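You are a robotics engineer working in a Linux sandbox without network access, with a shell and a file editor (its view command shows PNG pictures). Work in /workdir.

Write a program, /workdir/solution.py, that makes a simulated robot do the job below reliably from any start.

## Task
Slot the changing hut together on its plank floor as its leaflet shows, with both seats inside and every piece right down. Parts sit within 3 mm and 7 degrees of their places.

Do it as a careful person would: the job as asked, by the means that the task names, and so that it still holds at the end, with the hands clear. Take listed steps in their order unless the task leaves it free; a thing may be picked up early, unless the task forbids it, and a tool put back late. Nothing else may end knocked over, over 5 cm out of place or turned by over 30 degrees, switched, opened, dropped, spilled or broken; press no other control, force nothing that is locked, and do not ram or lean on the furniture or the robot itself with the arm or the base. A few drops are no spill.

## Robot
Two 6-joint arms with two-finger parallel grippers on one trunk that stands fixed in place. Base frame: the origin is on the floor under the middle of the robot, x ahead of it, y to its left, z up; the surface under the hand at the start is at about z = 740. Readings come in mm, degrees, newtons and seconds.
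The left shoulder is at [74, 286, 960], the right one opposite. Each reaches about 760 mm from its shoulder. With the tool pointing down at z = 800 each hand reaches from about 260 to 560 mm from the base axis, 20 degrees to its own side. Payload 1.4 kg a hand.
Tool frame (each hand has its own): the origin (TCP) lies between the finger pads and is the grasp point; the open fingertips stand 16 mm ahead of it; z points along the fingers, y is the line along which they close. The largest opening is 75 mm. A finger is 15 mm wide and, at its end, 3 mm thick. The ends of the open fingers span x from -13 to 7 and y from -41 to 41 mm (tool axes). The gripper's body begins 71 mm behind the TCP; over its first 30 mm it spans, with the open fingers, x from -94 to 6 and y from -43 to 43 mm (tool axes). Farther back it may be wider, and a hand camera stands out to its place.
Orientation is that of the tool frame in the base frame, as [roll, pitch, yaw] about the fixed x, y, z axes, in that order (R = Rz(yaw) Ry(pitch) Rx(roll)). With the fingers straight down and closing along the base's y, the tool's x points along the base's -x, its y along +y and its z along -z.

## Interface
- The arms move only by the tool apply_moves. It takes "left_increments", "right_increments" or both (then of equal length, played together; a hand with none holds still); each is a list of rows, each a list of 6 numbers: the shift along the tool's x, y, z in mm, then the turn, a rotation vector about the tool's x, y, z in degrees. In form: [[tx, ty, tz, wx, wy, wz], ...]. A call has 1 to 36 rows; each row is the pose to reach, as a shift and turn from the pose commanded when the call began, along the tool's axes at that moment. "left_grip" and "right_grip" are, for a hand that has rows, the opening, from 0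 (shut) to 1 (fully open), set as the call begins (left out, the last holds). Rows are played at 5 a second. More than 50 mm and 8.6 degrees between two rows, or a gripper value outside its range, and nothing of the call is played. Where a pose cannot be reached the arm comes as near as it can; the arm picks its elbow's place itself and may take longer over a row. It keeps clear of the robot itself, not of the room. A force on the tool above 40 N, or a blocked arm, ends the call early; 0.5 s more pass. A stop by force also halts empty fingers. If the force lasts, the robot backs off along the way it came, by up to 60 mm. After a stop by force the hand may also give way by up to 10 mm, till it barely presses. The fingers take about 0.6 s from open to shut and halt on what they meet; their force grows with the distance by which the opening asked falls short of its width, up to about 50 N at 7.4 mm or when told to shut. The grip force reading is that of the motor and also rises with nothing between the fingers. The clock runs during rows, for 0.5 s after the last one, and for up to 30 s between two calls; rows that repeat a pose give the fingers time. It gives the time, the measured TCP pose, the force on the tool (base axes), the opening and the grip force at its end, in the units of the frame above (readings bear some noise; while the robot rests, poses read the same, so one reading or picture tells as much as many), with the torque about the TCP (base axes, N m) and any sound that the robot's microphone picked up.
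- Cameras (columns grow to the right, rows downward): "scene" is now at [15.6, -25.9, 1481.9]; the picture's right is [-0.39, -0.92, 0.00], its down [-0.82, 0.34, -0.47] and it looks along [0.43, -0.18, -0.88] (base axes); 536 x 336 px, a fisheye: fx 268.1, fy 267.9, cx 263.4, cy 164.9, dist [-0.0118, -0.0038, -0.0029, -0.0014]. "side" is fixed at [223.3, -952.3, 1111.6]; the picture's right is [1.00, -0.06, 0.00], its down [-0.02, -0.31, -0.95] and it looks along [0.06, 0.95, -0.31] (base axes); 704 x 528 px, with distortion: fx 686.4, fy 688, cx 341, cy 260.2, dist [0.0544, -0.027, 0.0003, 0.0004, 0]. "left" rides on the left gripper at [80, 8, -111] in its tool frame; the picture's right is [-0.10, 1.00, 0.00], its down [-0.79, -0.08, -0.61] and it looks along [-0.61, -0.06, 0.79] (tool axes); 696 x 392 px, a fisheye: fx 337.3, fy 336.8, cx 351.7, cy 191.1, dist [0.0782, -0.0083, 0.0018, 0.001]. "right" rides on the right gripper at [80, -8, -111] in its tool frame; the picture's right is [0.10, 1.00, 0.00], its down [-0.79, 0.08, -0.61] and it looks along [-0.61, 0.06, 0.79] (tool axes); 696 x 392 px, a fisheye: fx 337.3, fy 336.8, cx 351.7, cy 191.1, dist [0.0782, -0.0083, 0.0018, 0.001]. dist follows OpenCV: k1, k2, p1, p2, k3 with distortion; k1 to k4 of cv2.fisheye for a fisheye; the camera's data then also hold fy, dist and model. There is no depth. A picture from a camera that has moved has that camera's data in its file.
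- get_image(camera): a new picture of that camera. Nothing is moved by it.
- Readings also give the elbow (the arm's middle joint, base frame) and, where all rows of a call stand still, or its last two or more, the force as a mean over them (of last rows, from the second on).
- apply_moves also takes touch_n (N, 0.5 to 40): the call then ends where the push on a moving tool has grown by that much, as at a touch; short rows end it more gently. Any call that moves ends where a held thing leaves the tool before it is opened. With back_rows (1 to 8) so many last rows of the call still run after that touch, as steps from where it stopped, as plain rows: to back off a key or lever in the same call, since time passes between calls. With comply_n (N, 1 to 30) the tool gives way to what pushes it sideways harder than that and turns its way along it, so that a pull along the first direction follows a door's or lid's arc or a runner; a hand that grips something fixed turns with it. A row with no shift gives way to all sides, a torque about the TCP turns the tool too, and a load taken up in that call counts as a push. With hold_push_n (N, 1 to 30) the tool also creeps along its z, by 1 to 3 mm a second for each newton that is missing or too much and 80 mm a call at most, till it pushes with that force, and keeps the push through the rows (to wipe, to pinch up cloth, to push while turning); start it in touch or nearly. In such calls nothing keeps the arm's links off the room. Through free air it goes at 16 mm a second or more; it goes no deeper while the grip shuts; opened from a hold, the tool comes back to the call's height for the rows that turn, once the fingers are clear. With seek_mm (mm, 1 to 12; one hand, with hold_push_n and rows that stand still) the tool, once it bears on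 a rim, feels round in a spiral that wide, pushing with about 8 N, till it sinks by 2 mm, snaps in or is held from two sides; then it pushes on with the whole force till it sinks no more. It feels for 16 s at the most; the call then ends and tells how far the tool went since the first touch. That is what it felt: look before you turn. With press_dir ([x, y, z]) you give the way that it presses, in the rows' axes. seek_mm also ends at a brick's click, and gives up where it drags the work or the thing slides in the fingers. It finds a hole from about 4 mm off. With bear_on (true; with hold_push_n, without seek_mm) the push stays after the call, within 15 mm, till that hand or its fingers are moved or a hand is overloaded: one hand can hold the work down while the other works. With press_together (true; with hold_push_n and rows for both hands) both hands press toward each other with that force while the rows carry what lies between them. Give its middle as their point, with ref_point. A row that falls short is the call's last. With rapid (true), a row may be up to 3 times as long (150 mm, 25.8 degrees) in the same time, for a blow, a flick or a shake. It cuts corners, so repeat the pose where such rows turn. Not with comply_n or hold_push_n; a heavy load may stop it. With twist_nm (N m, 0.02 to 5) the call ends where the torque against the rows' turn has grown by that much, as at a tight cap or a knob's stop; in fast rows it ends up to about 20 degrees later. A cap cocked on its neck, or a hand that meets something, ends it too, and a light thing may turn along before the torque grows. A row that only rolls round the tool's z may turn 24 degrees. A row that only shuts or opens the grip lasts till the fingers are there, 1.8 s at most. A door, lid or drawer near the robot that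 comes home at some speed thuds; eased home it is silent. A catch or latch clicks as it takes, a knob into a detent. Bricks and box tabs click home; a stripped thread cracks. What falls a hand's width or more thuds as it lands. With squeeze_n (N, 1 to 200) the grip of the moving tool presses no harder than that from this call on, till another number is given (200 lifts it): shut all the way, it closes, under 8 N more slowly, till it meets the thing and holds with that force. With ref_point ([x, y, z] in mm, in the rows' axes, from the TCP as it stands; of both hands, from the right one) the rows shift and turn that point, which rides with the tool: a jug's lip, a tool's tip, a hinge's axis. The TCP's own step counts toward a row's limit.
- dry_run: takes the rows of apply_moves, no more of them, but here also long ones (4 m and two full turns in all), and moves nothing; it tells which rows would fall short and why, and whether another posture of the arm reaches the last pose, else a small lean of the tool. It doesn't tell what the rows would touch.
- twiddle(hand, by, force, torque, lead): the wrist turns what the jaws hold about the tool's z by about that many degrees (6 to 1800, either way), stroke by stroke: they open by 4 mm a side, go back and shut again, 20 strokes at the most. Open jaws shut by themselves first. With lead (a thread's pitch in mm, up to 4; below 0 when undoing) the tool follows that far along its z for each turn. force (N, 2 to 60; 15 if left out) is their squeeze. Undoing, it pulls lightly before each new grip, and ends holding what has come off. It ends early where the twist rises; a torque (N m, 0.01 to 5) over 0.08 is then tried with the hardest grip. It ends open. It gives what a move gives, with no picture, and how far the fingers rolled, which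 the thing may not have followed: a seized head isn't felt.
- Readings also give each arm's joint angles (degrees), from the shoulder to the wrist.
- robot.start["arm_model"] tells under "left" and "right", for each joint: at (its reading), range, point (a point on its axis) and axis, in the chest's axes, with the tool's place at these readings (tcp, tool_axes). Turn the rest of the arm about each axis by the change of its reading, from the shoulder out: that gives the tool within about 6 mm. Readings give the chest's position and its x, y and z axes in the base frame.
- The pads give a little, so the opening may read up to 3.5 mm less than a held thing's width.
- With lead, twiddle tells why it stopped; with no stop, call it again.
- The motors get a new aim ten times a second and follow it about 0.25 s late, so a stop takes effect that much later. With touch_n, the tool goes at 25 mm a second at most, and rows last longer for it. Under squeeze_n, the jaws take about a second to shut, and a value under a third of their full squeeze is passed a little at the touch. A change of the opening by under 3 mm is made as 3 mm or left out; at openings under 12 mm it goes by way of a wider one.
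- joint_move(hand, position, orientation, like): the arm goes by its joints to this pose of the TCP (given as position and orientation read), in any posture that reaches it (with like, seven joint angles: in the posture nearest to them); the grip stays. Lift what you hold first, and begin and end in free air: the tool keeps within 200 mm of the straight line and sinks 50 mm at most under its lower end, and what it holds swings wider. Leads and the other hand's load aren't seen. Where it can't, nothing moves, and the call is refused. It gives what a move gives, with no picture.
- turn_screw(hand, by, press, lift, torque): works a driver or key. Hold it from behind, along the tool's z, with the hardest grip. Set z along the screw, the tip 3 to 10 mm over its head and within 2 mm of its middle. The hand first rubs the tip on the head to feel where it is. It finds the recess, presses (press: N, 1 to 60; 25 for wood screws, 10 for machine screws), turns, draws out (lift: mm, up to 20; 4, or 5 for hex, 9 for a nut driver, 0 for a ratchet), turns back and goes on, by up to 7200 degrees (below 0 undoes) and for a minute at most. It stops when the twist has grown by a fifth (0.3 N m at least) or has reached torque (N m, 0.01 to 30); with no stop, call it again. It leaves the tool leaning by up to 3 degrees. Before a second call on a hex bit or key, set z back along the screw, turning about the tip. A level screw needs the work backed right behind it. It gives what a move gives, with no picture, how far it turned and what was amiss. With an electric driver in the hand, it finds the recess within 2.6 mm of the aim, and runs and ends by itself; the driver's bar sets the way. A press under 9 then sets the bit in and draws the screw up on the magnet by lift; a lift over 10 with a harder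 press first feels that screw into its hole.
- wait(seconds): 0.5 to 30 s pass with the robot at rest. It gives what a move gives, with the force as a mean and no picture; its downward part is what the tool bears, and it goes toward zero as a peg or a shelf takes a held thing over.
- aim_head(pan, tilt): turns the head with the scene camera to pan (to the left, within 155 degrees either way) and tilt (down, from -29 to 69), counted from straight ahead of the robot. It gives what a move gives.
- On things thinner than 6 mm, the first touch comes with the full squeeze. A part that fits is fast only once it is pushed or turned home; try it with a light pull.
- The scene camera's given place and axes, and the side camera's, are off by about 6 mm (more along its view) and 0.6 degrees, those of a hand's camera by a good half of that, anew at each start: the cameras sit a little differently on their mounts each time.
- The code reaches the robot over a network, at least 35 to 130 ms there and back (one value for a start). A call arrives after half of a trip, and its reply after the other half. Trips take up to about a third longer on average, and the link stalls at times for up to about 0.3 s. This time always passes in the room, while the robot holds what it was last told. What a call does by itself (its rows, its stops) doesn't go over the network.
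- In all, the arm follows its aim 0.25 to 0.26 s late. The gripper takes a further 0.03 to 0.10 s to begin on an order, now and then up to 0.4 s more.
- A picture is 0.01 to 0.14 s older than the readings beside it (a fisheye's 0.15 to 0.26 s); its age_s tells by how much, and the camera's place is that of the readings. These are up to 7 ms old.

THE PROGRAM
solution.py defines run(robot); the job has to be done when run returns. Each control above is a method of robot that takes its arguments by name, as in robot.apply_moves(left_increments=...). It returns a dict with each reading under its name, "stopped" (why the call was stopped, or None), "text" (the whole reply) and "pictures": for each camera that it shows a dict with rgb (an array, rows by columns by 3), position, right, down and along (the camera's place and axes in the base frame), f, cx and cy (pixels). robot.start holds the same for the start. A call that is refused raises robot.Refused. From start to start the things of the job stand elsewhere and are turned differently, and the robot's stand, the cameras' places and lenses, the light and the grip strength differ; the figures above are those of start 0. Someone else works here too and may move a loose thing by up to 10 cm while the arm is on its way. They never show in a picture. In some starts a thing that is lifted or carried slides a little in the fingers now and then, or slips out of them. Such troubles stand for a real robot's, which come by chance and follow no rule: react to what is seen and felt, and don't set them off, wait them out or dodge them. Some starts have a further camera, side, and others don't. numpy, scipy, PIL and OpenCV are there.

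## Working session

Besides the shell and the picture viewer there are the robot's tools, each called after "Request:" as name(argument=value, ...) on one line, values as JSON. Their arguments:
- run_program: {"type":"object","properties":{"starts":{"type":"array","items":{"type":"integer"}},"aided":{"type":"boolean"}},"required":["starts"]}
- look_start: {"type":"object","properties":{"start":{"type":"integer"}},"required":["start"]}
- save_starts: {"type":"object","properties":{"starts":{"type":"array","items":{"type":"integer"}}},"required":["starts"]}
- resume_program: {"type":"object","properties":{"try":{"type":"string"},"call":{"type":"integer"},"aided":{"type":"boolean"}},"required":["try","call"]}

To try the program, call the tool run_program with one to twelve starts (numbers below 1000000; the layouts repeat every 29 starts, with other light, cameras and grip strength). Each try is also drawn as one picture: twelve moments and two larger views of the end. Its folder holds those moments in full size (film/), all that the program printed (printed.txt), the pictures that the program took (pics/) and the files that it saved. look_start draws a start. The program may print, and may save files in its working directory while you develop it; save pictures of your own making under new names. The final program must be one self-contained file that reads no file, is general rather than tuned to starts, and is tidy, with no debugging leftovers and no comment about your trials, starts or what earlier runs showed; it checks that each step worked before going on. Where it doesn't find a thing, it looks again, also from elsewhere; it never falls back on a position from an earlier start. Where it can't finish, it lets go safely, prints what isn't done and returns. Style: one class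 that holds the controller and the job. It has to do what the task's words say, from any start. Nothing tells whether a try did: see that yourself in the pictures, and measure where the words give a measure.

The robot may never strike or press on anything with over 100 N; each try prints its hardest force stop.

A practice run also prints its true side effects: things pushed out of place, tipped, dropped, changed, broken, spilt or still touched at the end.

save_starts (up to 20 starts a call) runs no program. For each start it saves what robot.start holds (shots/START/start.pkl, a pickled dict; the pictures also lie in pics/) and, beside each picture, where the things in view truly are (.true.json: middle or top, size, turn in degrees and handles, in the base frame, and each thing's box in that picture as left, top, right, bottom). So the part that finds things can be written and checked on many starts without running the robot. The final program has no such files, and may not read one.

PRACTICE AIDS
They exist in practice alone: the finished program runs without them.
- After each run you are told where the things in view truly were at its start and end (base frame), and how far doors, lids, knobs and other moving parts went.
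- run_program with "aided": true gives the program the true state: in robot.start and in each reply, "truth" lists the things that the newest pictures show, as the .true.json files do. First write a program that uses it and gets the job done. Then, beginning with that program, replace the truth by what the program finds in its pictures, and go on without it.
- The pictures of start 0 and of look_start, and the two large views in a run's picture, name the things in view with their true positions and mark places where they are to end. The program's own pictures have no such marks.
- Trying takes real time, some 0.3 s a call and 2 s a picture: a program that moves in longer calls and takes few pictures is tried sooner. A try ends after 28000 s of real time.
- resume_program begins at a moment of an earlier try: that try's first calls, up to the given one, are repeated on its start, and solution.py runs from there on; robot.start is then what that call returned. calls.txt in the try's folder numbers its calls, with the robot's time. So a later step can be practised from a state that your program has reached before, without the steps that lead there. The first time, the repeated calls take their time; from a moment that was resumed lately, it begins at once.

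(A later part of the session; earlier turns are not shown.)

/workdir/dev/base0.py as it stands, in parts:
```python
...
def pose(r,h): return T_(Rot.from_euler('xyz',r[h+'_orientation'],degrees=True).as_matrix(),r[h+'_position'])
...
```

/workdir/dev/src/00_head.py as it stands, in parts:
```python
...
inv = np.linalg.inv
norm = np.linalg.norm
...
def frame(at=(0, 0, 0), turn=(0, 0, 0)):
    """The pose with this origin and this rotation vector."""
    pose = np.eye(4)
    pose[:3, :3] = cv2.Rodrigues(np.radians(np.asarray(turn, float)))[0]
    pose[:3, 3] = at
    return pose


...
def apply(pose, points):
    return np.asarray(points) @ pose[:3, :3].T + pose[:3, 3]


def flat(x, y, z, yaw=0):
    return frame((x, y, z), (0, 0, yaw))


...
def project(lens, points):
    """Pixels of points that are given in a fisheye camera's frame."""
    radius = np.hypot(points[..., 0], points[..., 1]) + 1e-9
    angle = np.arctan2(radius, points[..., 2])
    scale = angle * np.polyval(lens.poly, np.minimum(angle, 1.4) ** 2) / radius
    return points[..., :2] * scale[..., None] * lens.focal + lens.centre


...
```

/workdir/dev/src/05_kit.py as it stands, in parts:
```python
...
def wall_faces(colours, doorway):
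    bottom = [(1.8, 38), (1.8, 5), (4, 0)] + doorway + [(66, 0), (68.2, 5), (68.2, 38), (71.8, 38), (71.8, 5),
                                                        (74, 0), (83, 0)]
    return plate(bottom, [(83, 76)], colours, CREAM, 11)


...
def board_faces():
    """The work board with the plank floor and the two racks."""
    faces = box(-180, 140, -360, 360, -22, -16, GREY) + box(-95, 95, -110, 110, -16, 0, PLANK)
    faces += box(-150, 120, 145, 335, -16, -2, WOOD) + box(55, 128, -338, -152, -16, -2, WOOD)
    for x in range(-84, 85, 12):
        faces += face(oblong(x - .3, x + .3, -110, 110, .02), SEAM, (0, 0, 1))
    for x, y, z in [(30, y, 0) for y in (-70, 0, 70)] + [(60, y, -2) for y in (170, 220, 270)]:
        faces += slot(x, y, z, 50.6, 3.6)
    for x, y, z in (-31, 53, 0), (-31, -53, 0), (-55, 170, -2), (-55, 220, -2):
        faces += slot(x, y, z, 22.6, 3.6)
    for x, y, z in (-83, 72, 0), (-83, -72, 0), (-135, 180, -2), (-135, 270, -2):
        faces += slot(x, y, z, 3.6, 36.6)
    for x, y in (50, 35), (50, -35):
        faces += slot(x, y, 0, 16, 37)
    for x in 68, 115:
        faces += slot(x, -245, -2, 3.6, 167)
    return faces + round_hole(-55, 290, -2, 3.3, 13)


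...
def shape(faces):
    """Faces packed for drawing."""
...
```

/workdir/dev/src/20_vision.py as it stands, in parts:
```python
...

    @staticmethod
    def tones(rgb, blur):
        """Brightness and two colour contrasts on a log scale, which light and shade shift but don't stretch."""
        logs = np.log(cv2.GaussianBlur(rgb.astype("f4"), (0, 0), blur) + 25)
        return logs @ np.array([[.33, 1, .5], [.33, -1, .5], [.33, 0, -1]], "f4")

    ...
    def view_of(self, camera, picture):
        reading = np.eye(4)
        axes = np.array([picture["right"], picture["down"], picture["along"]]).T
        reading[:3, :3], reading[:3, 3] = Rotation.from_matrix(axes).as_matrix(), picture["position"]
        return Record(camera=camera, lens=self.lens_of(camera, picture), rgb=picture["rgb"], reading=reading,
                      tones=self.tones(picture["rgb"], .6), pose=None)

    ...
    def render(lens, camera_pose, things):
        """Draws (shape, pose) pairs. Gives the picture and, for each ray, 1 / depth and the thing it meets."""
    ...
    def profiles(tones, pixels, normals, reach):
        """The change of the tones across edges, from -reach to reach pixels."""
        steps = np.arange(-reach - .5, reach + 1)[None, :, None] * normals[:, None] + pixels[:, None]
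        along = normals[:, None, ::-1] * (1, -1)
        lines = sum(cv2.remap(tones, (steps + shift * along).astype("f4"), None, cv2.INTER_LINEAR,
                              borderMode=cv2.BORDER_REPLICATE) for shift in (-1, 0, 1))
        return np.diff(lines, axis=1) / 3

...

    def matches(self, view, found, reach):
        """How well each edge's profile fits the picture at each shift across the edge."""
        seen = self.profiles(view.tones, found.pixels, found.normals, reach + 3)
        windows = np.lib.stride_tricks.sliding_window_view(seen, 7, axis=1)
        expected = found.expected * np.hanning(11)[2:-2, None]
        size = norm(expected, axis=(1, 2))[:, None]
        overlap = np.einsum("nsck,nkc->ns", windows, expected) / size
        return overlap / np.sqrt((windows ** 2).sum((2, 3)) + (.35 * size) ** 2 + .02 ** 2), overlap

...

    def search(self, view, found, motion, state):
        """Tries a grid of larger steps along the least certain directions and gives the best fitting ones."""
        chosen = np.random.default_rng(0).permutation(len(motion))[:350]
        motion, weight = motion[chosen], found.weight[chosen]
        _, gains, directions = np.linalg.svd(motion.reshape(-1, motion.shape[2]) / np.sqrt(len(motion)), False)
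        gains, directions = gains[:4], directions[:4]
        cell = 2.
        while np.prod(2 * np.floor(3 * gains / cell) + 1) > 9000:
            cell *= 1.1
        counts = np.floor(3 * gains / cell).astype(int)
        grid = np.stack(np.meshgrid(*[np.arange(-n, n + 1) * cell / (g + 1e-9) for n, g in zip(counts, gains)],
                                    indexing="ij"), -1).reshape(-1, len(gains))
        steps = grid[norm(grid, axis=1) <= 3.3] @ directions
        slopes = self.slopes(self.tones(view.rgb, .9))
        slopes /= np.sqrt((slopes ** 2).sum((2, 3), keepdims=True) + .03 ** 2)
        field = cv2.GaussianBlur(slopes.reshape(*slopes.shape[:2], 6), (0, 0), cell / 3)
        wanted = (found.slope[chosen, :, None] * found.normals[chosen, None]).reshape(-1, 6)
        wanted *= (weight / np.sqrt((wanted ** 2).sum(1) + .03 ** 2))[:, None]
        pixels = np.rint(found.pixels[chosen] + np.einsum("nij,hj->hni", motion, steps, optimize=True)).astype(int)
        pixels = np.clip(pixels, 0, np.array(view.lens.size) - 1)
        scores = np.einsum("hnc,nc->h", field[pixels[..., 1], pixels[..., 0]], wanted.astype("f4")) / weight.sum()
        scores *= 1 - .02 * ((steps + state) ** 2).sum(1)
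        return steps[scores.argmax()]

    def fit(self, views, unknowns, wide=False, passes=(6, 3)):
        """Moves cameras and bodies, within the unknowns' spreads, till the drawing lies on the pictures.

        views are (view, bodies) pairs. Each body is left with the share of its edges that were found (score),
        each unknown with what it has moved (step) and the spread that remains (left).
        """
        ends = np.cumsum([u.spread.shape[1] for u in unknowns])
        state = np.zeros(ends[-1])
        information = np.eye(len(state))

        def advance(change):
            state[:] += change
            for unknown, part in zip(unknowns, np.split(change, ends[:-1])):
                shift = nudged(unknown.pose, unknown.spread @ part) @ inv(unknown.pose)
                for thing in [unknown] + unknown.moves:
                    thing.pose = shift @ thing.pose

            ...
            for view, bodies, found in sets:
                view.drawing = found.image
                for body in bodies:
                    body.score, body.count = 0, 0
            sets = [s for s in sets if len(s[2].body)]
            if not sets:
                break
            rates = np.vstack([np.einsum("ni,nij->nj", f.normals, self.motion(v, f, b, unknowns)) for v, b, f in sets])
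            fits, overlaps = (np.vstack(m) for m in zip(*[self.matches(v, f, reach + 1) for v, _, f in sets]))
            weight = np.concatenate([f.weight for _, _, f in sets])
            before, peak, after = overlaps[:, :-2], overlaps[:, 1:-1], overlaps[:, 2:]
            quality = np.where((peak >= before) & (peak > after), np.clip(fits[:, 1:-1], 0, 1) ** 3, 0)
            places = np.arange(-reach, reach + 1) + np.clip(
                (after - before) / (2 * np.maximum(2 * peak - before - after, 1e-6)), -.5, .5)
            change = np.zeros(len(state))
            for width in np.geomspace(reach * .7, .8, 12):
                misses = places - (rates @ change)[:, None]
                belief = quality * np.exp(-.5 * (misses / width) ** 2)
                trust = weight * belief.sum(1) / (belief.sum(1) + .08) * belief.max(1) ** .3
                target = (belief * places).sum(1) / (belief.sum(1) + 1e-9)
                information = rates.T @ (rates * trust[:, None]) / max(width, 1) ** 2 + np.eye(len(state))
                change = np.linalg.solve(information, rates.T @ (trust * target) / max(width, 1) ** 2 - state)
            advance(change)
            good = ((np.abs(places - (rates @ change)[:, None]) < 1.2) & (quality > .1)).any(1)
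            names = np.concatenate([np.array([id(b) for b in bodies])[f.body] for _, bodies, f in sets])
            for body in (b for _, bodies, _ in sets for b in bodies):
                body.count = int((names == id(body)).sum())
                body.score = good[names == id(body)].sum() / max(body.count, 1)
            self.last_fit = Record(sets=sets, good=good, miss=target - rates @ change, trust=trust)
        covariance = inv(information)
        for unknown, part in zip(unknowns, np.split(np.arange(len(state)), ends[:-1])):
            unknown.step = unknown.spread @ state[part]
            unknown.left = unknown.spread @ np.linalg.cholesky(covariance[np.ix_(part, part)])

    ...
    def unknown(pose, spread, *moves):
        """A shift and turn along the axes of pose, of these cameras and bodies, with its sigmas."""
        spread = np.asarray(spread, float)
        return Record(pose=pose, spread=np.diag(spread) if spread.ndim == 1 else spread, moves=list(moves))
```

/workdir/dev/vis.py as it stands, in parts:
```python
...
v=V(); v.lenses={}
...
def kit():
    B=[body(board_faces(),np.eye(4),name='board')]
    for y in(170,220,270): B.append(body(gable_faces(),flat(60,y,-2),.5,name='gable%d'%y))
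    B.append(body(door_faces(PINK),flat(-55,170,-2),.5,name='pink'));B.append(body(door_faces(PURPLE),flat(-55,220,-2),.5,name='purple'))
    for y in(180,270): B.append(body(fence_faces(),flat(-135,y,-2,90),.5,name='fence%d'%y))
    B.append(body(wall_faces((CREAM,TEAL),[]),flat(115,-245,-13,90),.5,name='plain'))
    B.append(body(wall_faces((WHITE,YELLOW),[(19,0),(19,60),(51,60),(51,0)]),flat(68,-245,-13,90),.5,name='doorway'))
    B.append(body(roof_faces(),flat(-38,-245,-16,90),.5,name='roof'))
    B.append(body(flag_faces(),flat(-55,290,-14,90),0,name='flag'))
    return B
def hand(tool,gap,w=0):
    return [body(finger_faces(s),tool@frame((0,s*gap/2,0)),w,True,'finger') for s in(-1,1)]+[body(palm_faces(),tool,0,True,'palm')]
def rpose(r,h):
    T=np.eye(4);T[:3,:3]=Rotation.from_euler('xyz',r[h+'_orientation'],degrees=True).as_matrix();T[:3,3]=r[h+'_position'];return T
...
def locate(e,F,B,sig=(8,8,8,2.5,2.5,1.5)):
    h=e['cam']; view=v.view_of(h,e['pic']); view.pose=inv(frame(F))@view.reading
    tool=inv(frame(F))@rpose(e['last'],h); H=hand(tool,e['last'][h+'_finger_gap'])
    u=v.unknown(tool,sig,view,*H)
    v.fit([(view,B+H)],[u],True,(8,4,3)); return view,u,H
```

View /tmp/m.png

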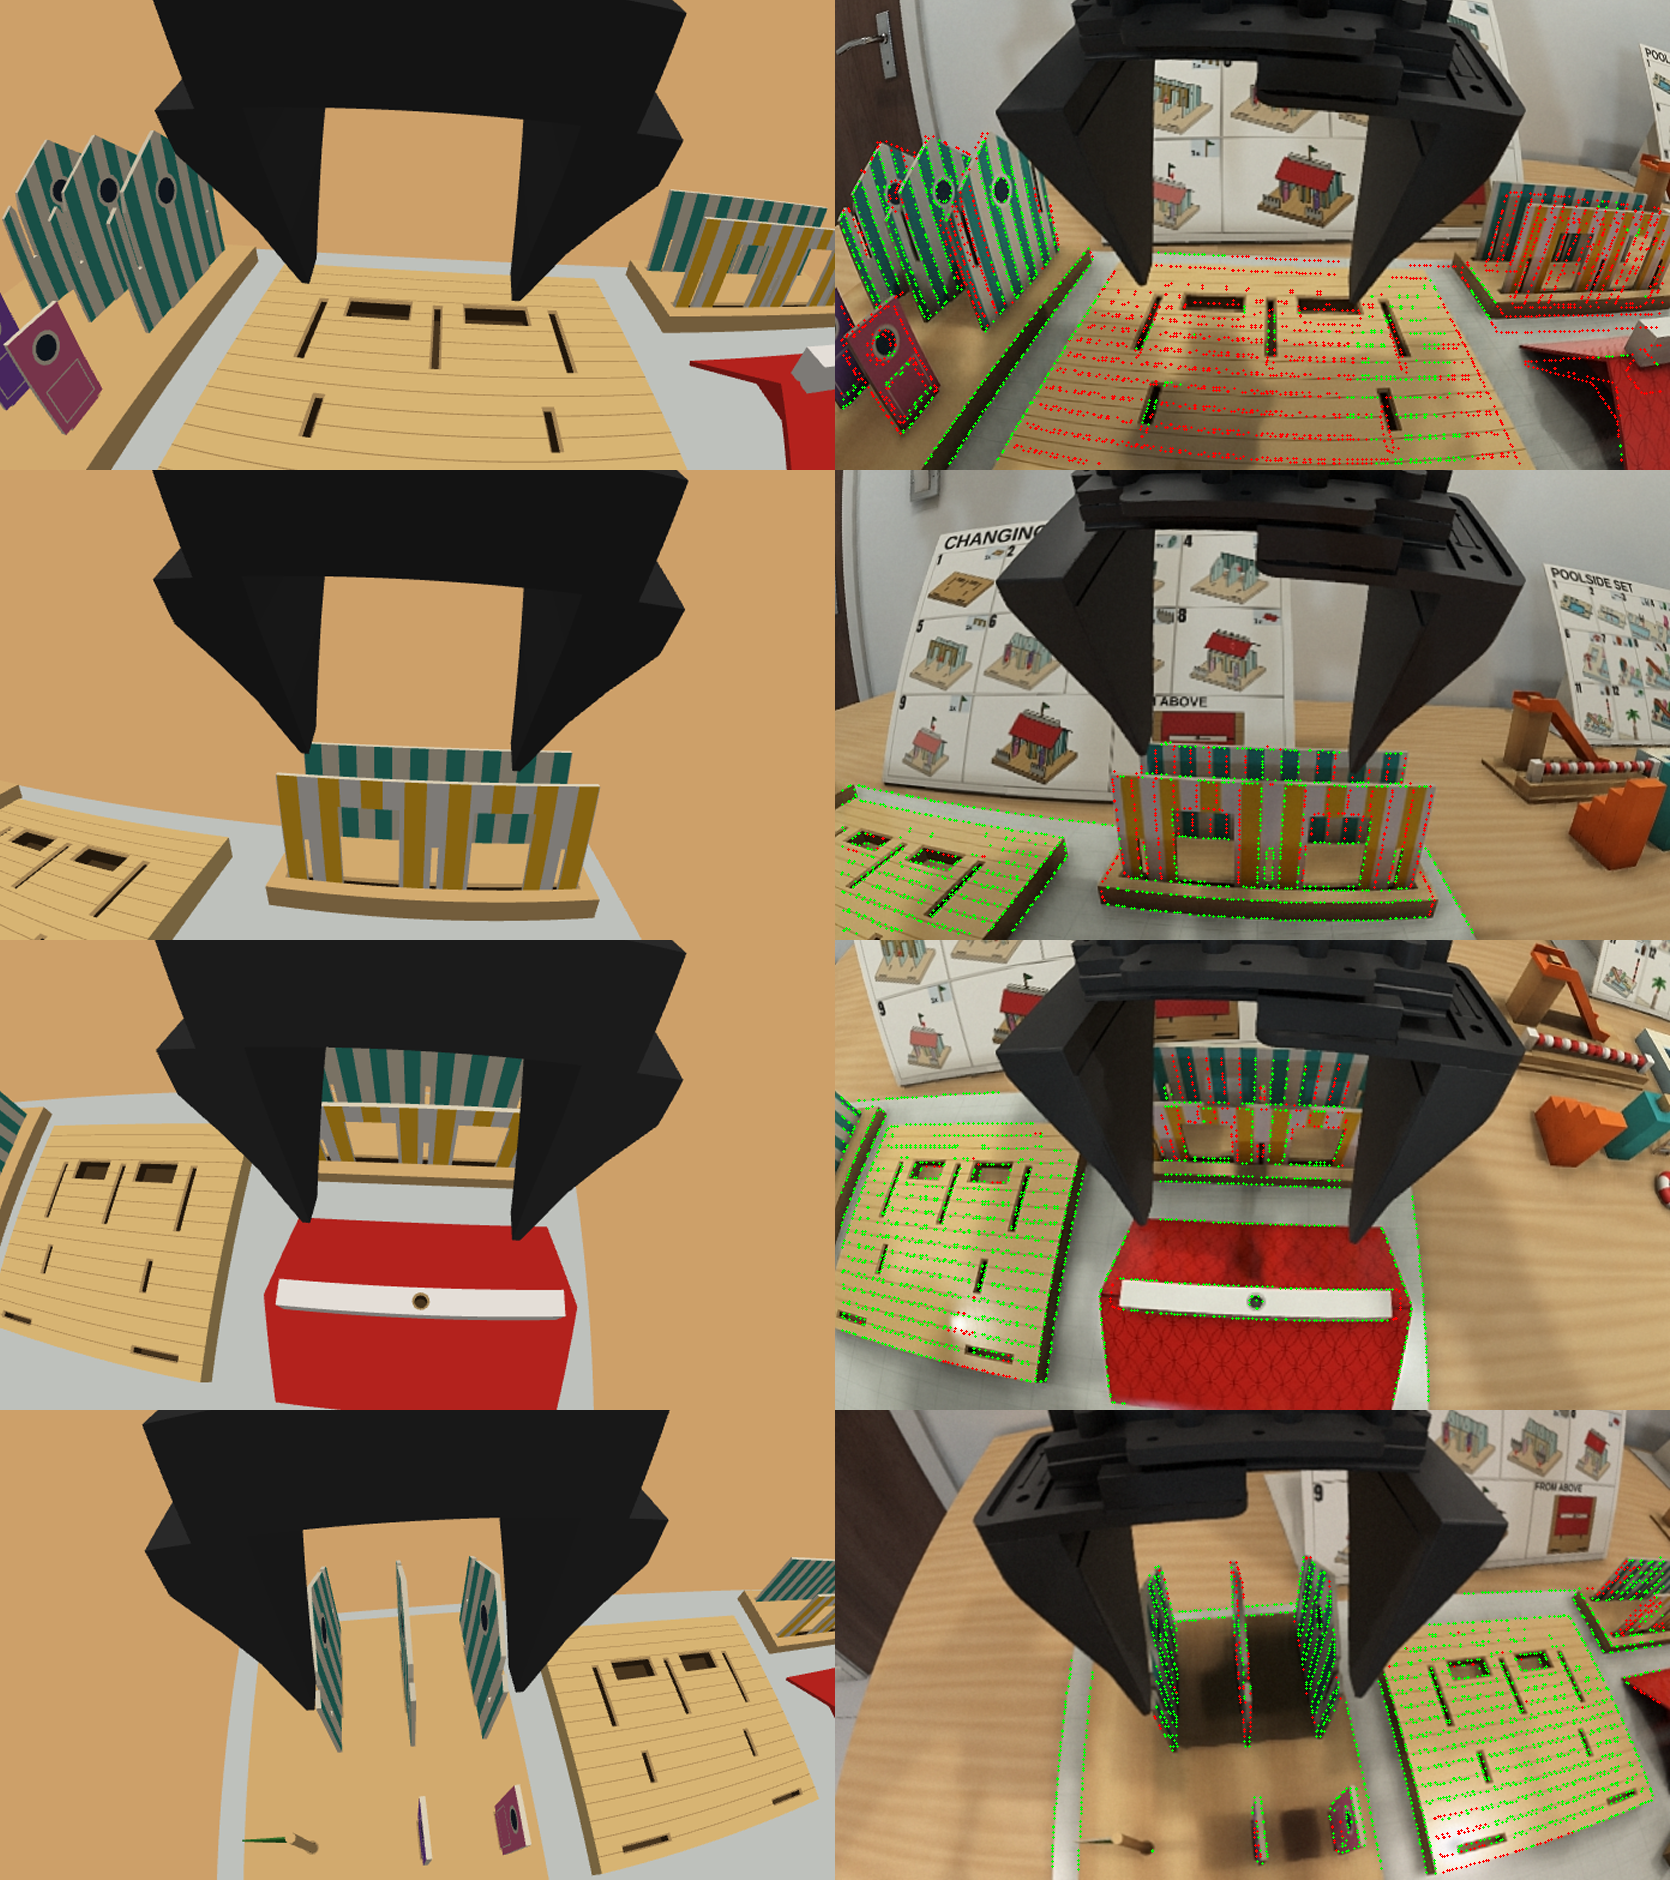

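```bash
cd /workdir && cat >> dev/vis.py <<'EOF'
def rectify(view,img,pose,a,b,ra,rb,s=6,grid=10,o=(0,0,0)):
    A=np.arange(ra[0],ra[1],1/s);B=np.arange(rb[1],rb[0],-1/s)
    X=np.array(o)+A[None,:,None]*np.array(a)+B[:,None,None]*np.array(b)
    U=project(view.lens,apply(inv(view.pose)@pose,X)).astype('f4')
    im=cv2.remap(np.ascontiguousarray(img[...,::-1]),U[...,0],U[...,1],cv2.INTER_CUBIC)
    if grid:
        for q in range(int(np.ceil(ra[0]/grid))*grid,int(ra[1]),grid):
            x=int(round((q-ra[0])*s)); cv2.putText(im,str(q),(x-10,10),0,0.35,(255,0,0),1)
            for w in range(int(np.ceil(rb[0]/grid))*grid,int(rb[1]),grid):
                cv2.drawMarker(im,(x,int(round((rb[1]-w)*s))),(255,0,0),0,5,1)
        for w in range(int(np.ceil(rb[0]/grid))*grid,int(rb[1]),grid):
            cv2.putText(im,str(w),(0,int((rb[1]-w)*s)+4),0,0.35,(255,0,0),1)
    return im
def stack(rows):
    rows=[[np.pad(i,((0,max(j.shape[0] for j in r)-i.shape[0]),(0,0),(0,0))) for i in r] for r in rows]
    rows=[np.hstack(r) for r in rows]; W=max(r.shape[1] for r in rows)
    return np.vstack([np.pad(r,((0,0),(0,W-r.shape[1]),(0,0))) for r in rows])
EOF
sed -i 's/colours, CREAM, 11)/colours, CREAM, 10.4)/' dev/src/05_kit.py
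cat > /tmp/t.py <<'EOF'
exec(open('/workdir/dev/vis.py').read())
M=pickle.load(open('/workdir/runs/004_start15/log.pkl','rb'))
L=pickle.load(open('/workdir/runs/008_start25/log.pkl','rb'))
B=kit(); rows=[]
view,u,H=locate(M[26],(360,20,762),B)
rows.append([rectify(view,view.rgb,flat(66.5,-245,-13,90),[1,0,0],[0,0,1],(-100,100),(-8,82),4)])
rows[0].append(rectify(view,view.rgb,flat(0,-245,-2,90),[1,0,0],[0,-1,0],(-100,100),(45,135),4))
for i,b in((137,B[9]),(155,B[8])):
    Bs=[B[0],B[2],B[3],B[10]]
    view,u,H=locate(L[i],(410,-30,762),Bs); print(u.step,B[0].score)
    b.pose=inv(frame((410,-30,762)))@rpose(L[i]['last'],'right')@frame((0,0,64),(180,0,0)); b.weight=1
    w=v.unknown(b.pose@frame((0,0,60)),[5,5,5,3,3,3],b); v.fit([(view,Bs+[b]+H)],[w],True,(6,3,3)); print(w.step,b.score)
    rows.append([rectify(view,view.rgb,b.pose,[1,0,0],[0,0,1],(-88,88),(-8,82),8)])
cv2.imwrite('/tmp/m.png',stack(rows))
EOF
python3 /tmp/t.py
```

```text
[ 3.    3.16  6.48 -1.57  2.24 -1.3 ] 0.8859060402684564
[ 1.52  1.49  0.94  1.36 -0.69  1.32] 0.6612576064908722
[ 2.63  2.34  6.06 -1.49  2.26 -1.24] 0.8802588996763754
[ 0.07  0.89 -6.32  0.17  0.07  1.36] 0.8021015761821366
```

View /tmp/m.png

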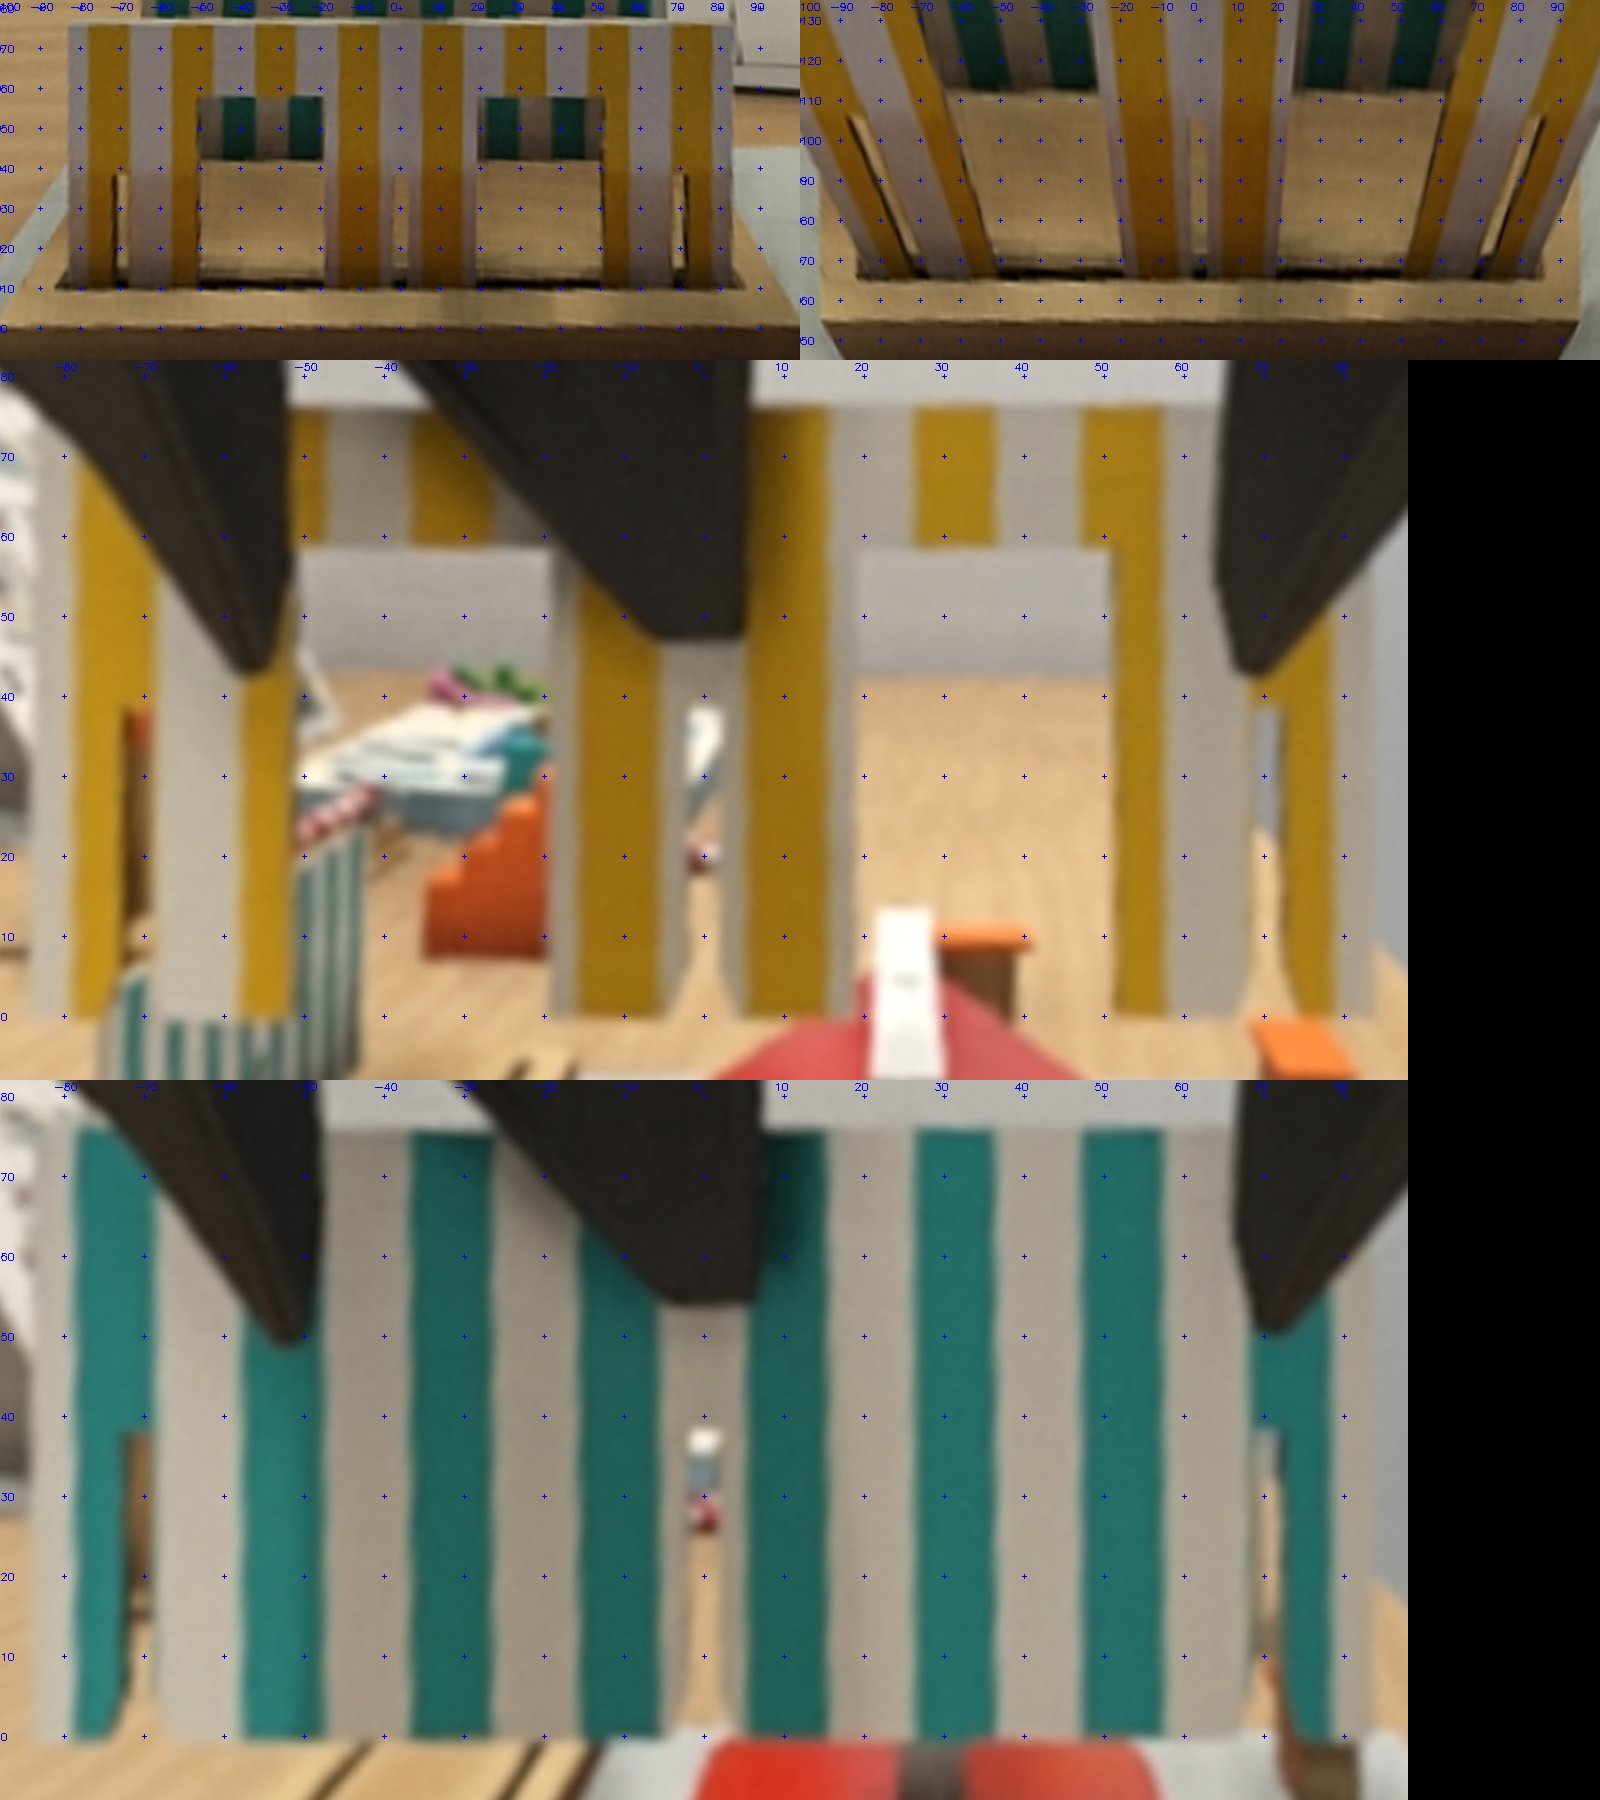

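```bash
cd /workdir && python3 - <<'EOF'
s=open('dev/src/20_vision.py').read()
a=s.index("    def matches(self"); b=s.index("    @staticmethod\n    def motion(")
s=s[:a]+'''    def matches(self, view, pixels, normals, expected, reach):
        """For each edge and each shift across it: how well its profile fits there, and the exact shift."""
        windows = np.lib.stride_tricks.sliding_window_view(self.profiles(view.tones, pixels, normals, reach + 4), 7, 1)
        expected = expected * np.hanning(11)[2:-2, None]
        size = norm(expected, axis=(1, 2))[:, None] + 1e-9
        overlap = np.einsum("nsck,nkc->ns", windows, expected) / size
        likeness = overlap / np.sqrt(np.einsum("nsck,nsck->ns", windows, windows) + (.35 * size) ** 2 + .02 ** 2)
        before, peak, after = overlap[:, :-2], overlap[:, 1:-1], overlap[:, 2:]
        quality = np.where((peak >= before) & (peak > after), np.clip(likeness[:, 1:-1], 0, 1) ** 3, 0)
        fraction = np.clip((after - before) / (2 * np.maximum(2 * peak - before - after, 1e-6)), -.5, .5)
        return quality, np.arange(-reach, reach + 1) + fraction

    @staticmethod
    def align(quality, places, rates, weight, state):
        """The change of the unknowns that lays the edges on their matches, heeding ever nearer matches only."""
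        change = np.zeros(len(state))
        for width in np.geomspace(.35 * quality.shape[1], .8, 10):
            belief = quality * np.exp(-.5 * ((places - (rates @ change)[:, None]) / width) ** 2)
            total = belief.sum(1)
            trust = weight * total / (total + .08) * belief.max(1) ** .3 / max(width, 1) ** 2
            information = rates.T @ (rates * trust[:, None]) + np.eye(len(state))
            change = np.linalg.solve(information, rates.T @ (trust * (belief * places).sum(1) / (total + 1e-9)) - state)
        misses = places - (rates @ change)[:, None]
        return change, information, (quality * np.exp(-.5 * (misses / 1.2) ** 2)).max(1)

'''+s[b:]
a=s.index("    def search(self"); b=s.index("    def fit(self")
s=s[:a]+'''    def search(self, view, found, motion, state):
        """Tries a grid of larger steps along the least certain directions, refines the best ones, and picks one."""
        odds = found.weight * np.minimum(norm(found.slope, axis=1), .1) ** 2
        chosen = np.random.default_rng(0).choice(len(odds), min(len(odds), 400), False, odds / odds.sum())
        motion, pixels, normals = motion[chosen], found.pixels[chosen], found.normals[chosen]
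        _, gains, directions = np.linalg.svd(motion.reshape(-1, motion.shape[2]) / np.sqrt(len(motion)), False)
        gains, directions = gains[:4], directions[:4]
        cell = 2.
        while np.prod(2 * np.floor(3 * gains / cell) + 1) > 9000:
            cell *= 1.1
        counts = np.floor(3 * gains / cell).astype(int)
        grid = np.stack(np.meshgrid(*[np.arange(-n, n + 1) * cell / (g + 1e-9) for n, g in zip(counts, gains)],
                                    indexing="ij"), -1).reshape(-1, len(gains))
        grid = grid[norm(grid, axis=1) <= 3.3]
        steps = grid @ directions
        slopes = self.slopes(self.tones(view.rgb, .9))
        slopes /= np.sqrt((slopes ** 2).sum((2, 3), keepdims=True) + .03 ** 2)
        field = cv2.GaussianBlur(slopes.reshape(*slopes.shape[:2], 6), (0, 0), cell / 3)
        wanted = (found.slope[chosen, :, None] * normals[:, None]).reshape(-1, 6).astype("f4")
        wanted /= np.sqrt((wanted ** 2).sum(1, keepdims=True) + .03 ** 2)
        spots = np.rint(pixels + np.einsum("nij,hj->hni", motion, steps, optimize=True)).astype(int)
        spots = np.clip(spots, 0, np.array(view.lens.size) - 1)
        scores = np.einsum("hnc,nc->h", field[spots[..., 1], spots[..., 0]], wanted)
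        scores *= 1 - .02 * ((steps + state) ** 2).sum(1)
        rates, weight = np.einsum("ni,nij->nj", normals, motion), found.weight[chosen]
        results = []
        while len(results) < 14 and scores.max() > -np.inf:
            best = scores.argmax()
            scores[norm((grid - grid[best]) * gains, axis=1) < 1.5 * cell] = -np.inf
            step = steps[best]
            for reach in (int(cell) + 3, 3):
                matched = self.matches(view, pixels + motion @ step, normals, found.expected[chosen], reach)
                change, _, support = self.align(*matched, rates, weight, state + step)
                step = step + change
            results.append((support.mean() * (1 - .01 * ((step + state) ** 2).sum()), step))
        return max(results, key=lambda result: result[0])[1]

'''+s[b:]
a=s.index("            fits, overlaps = "); b=s.index("            names = np.conc")
s=s[:a]+'''            matched = [self.matches(v, f.pixels, f.normals, f.expected, reach) for v, _, f in sets]
            weight = np.concatenate([f.weight for _, _, f in sets])
            change, information, support = self.align(*map(np.vstack, zip(*matched)), rates, weight, state)
            advance(change)
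            good = support > .08
'''+s[b:]
s=s.replace("self.last_fit = Record(sets=sets, good=good, miss=target - rates @ change, trust=trust)","self.last_fit = Record(sets=sets, good=good, matched=matched, moved=rates @ change)")
open('dev/src/20_vision.py','w').write(s)
s=open('dev/src/05_kit.py').read()
s=s.replace('''    bottom = [(1.8, 38), (1.8, 5), (4, 0)] + doorway + [(66, 0), (68.2, 5), (68.2, 38), (71.8, 38), (71.8, 5),
                                                        (74, 0), (83, 0)]
''','''    notch = [(-4.5, 0), (-1.9, 7), (-1.9, 38), (1.9, 38), (1.9, 7), (4.5, 0)]
    bottom = notch[3:] + doorway + [(70 + x, z) for x, z in notch] + [(83, 0)]
''').replace("55, 128, -338, -152","55, 128, -340, -150")
open('dev/src/05_kit.py','w').write(s)
EOF
sed -i 's/(19,60),(51,60)/(19,58),(51,58)/' dev/vis.py
cat > /tmp/t.py <<'EOF'
exec(open('/workdir/dev/vis.py').read())
M=pickle.load(open('/workdir/runs/004_start15/log.pkl','rb'))
B=kit(); ims=[]
for i,e in enumerate(M):
    if e['kind']=='pic' and e['cam']!='scene':
        t=time.time(); view,u,H=locate(e,(360,20,762),B)
        print(i,e['cam'],u.step,'%.2f %d %.1fs'%(B[0].score,B[0].count,time.time()-t))
# mean finger picture over the starts
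rows=[]
for h in('left','right'):
    acc=[]
    for s in range(29):
        d=pickle.load(open('/workdir/shots/%d/start.pkl'%s,'rb')); acc.append(d['pictures'][h]['rgb'].max(2)<70)
    view=v.view_of(h,d['pictures'][h]); view.pose=view.reading
    im,near,own=v.render(view.lens,view.pose,[(b.shape,b.pose) for b in hand(rpose(d,h),75)])
    m=(np.mean(acc,0)*255).astype('u1'); m=cv2.cvtColor(cv2.resize(m,None,fx=2,fy=2),cv2.COLOR_GRAY2BGR)
    m[cv2.morphologyEx((own>=0).astype('u1'),cv2.MORPH_GRADIENT,np.ones((2,2)))>0]=(0,0,255)
    rows.append([m[220:]])
cv2.imwrite('/tmp/m.png',stack(rows))
EOF
python3 /tmp/t.py
```

```text
6 right [ 2.54  1.75 -1.19 -0.4  -1.2   3.02] 0.99 1970 0.9s
10 right [ 0.61  5.85 -0.63  1.02 -0.32  2.77] 0.97 1957 0.7s
14 right [ 0.48  6.68  0.03  0.57 -0.1   2.43] 0.91 238 0.5s
18 right [ 1.83  4.11 -0.89  0.6  -0.36  2.53] 0.85 61 0.5s
22 right [ 2.94  4.99 -0.1   0.51 -0.04  2.46] 0.94 387 0.7s
26 right [ 0.76  2.67 -5.55 -0.41 -1.36  2.91] 0.99 850 0.5s
30 right [ 0.62  2.94 -3.08 -0.22 -1.53  3.1 ] 0.99 493 0.4s
34 right [-1.98  0.85  0.25 -0.23 -2.05  3.23] 0.98 1386 0.5s
38 right [-0.23  4.22 -2.84  0.92 -0.31  2.24] 0.96 523 0.5s
42 right [ 1.36  2.81 -0.72  0.13 -1.15  2.97] 0.63 698 0.6s
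46 right [-0.09  5.26 -2.14  1.23 -0.29  2.54] 0.98 922 0.5s
52 left [-2.87 -1.46  2.29  0.12 -4.22 -0.41] 0.95 1467 0.8s
56 left [-3.68  0.03  3.81  0.2  -4.23 -0.61] 0.99 1185 0.5s
60 left [-1.39 -3.06 -2.39  0.69 -3.42 -0.79] 0.97 792 0.6s
64 left [-3.04  1.18 -7.   -0.59 -3.71 -0.24] 1.00 589 0.4s
68 left [-0.63  0.31 -2.76 -3.43  0.67  1.27] 0.86 432 0.6s
72 left [ 0.82  0.54 -3.26 -3.29  1.23  1.58] 0.92 308 0.5s
76 left [-3.19 -1.29  0.27  0.53 -4.01 -0.7 ] 1.00 967 0.5s
```

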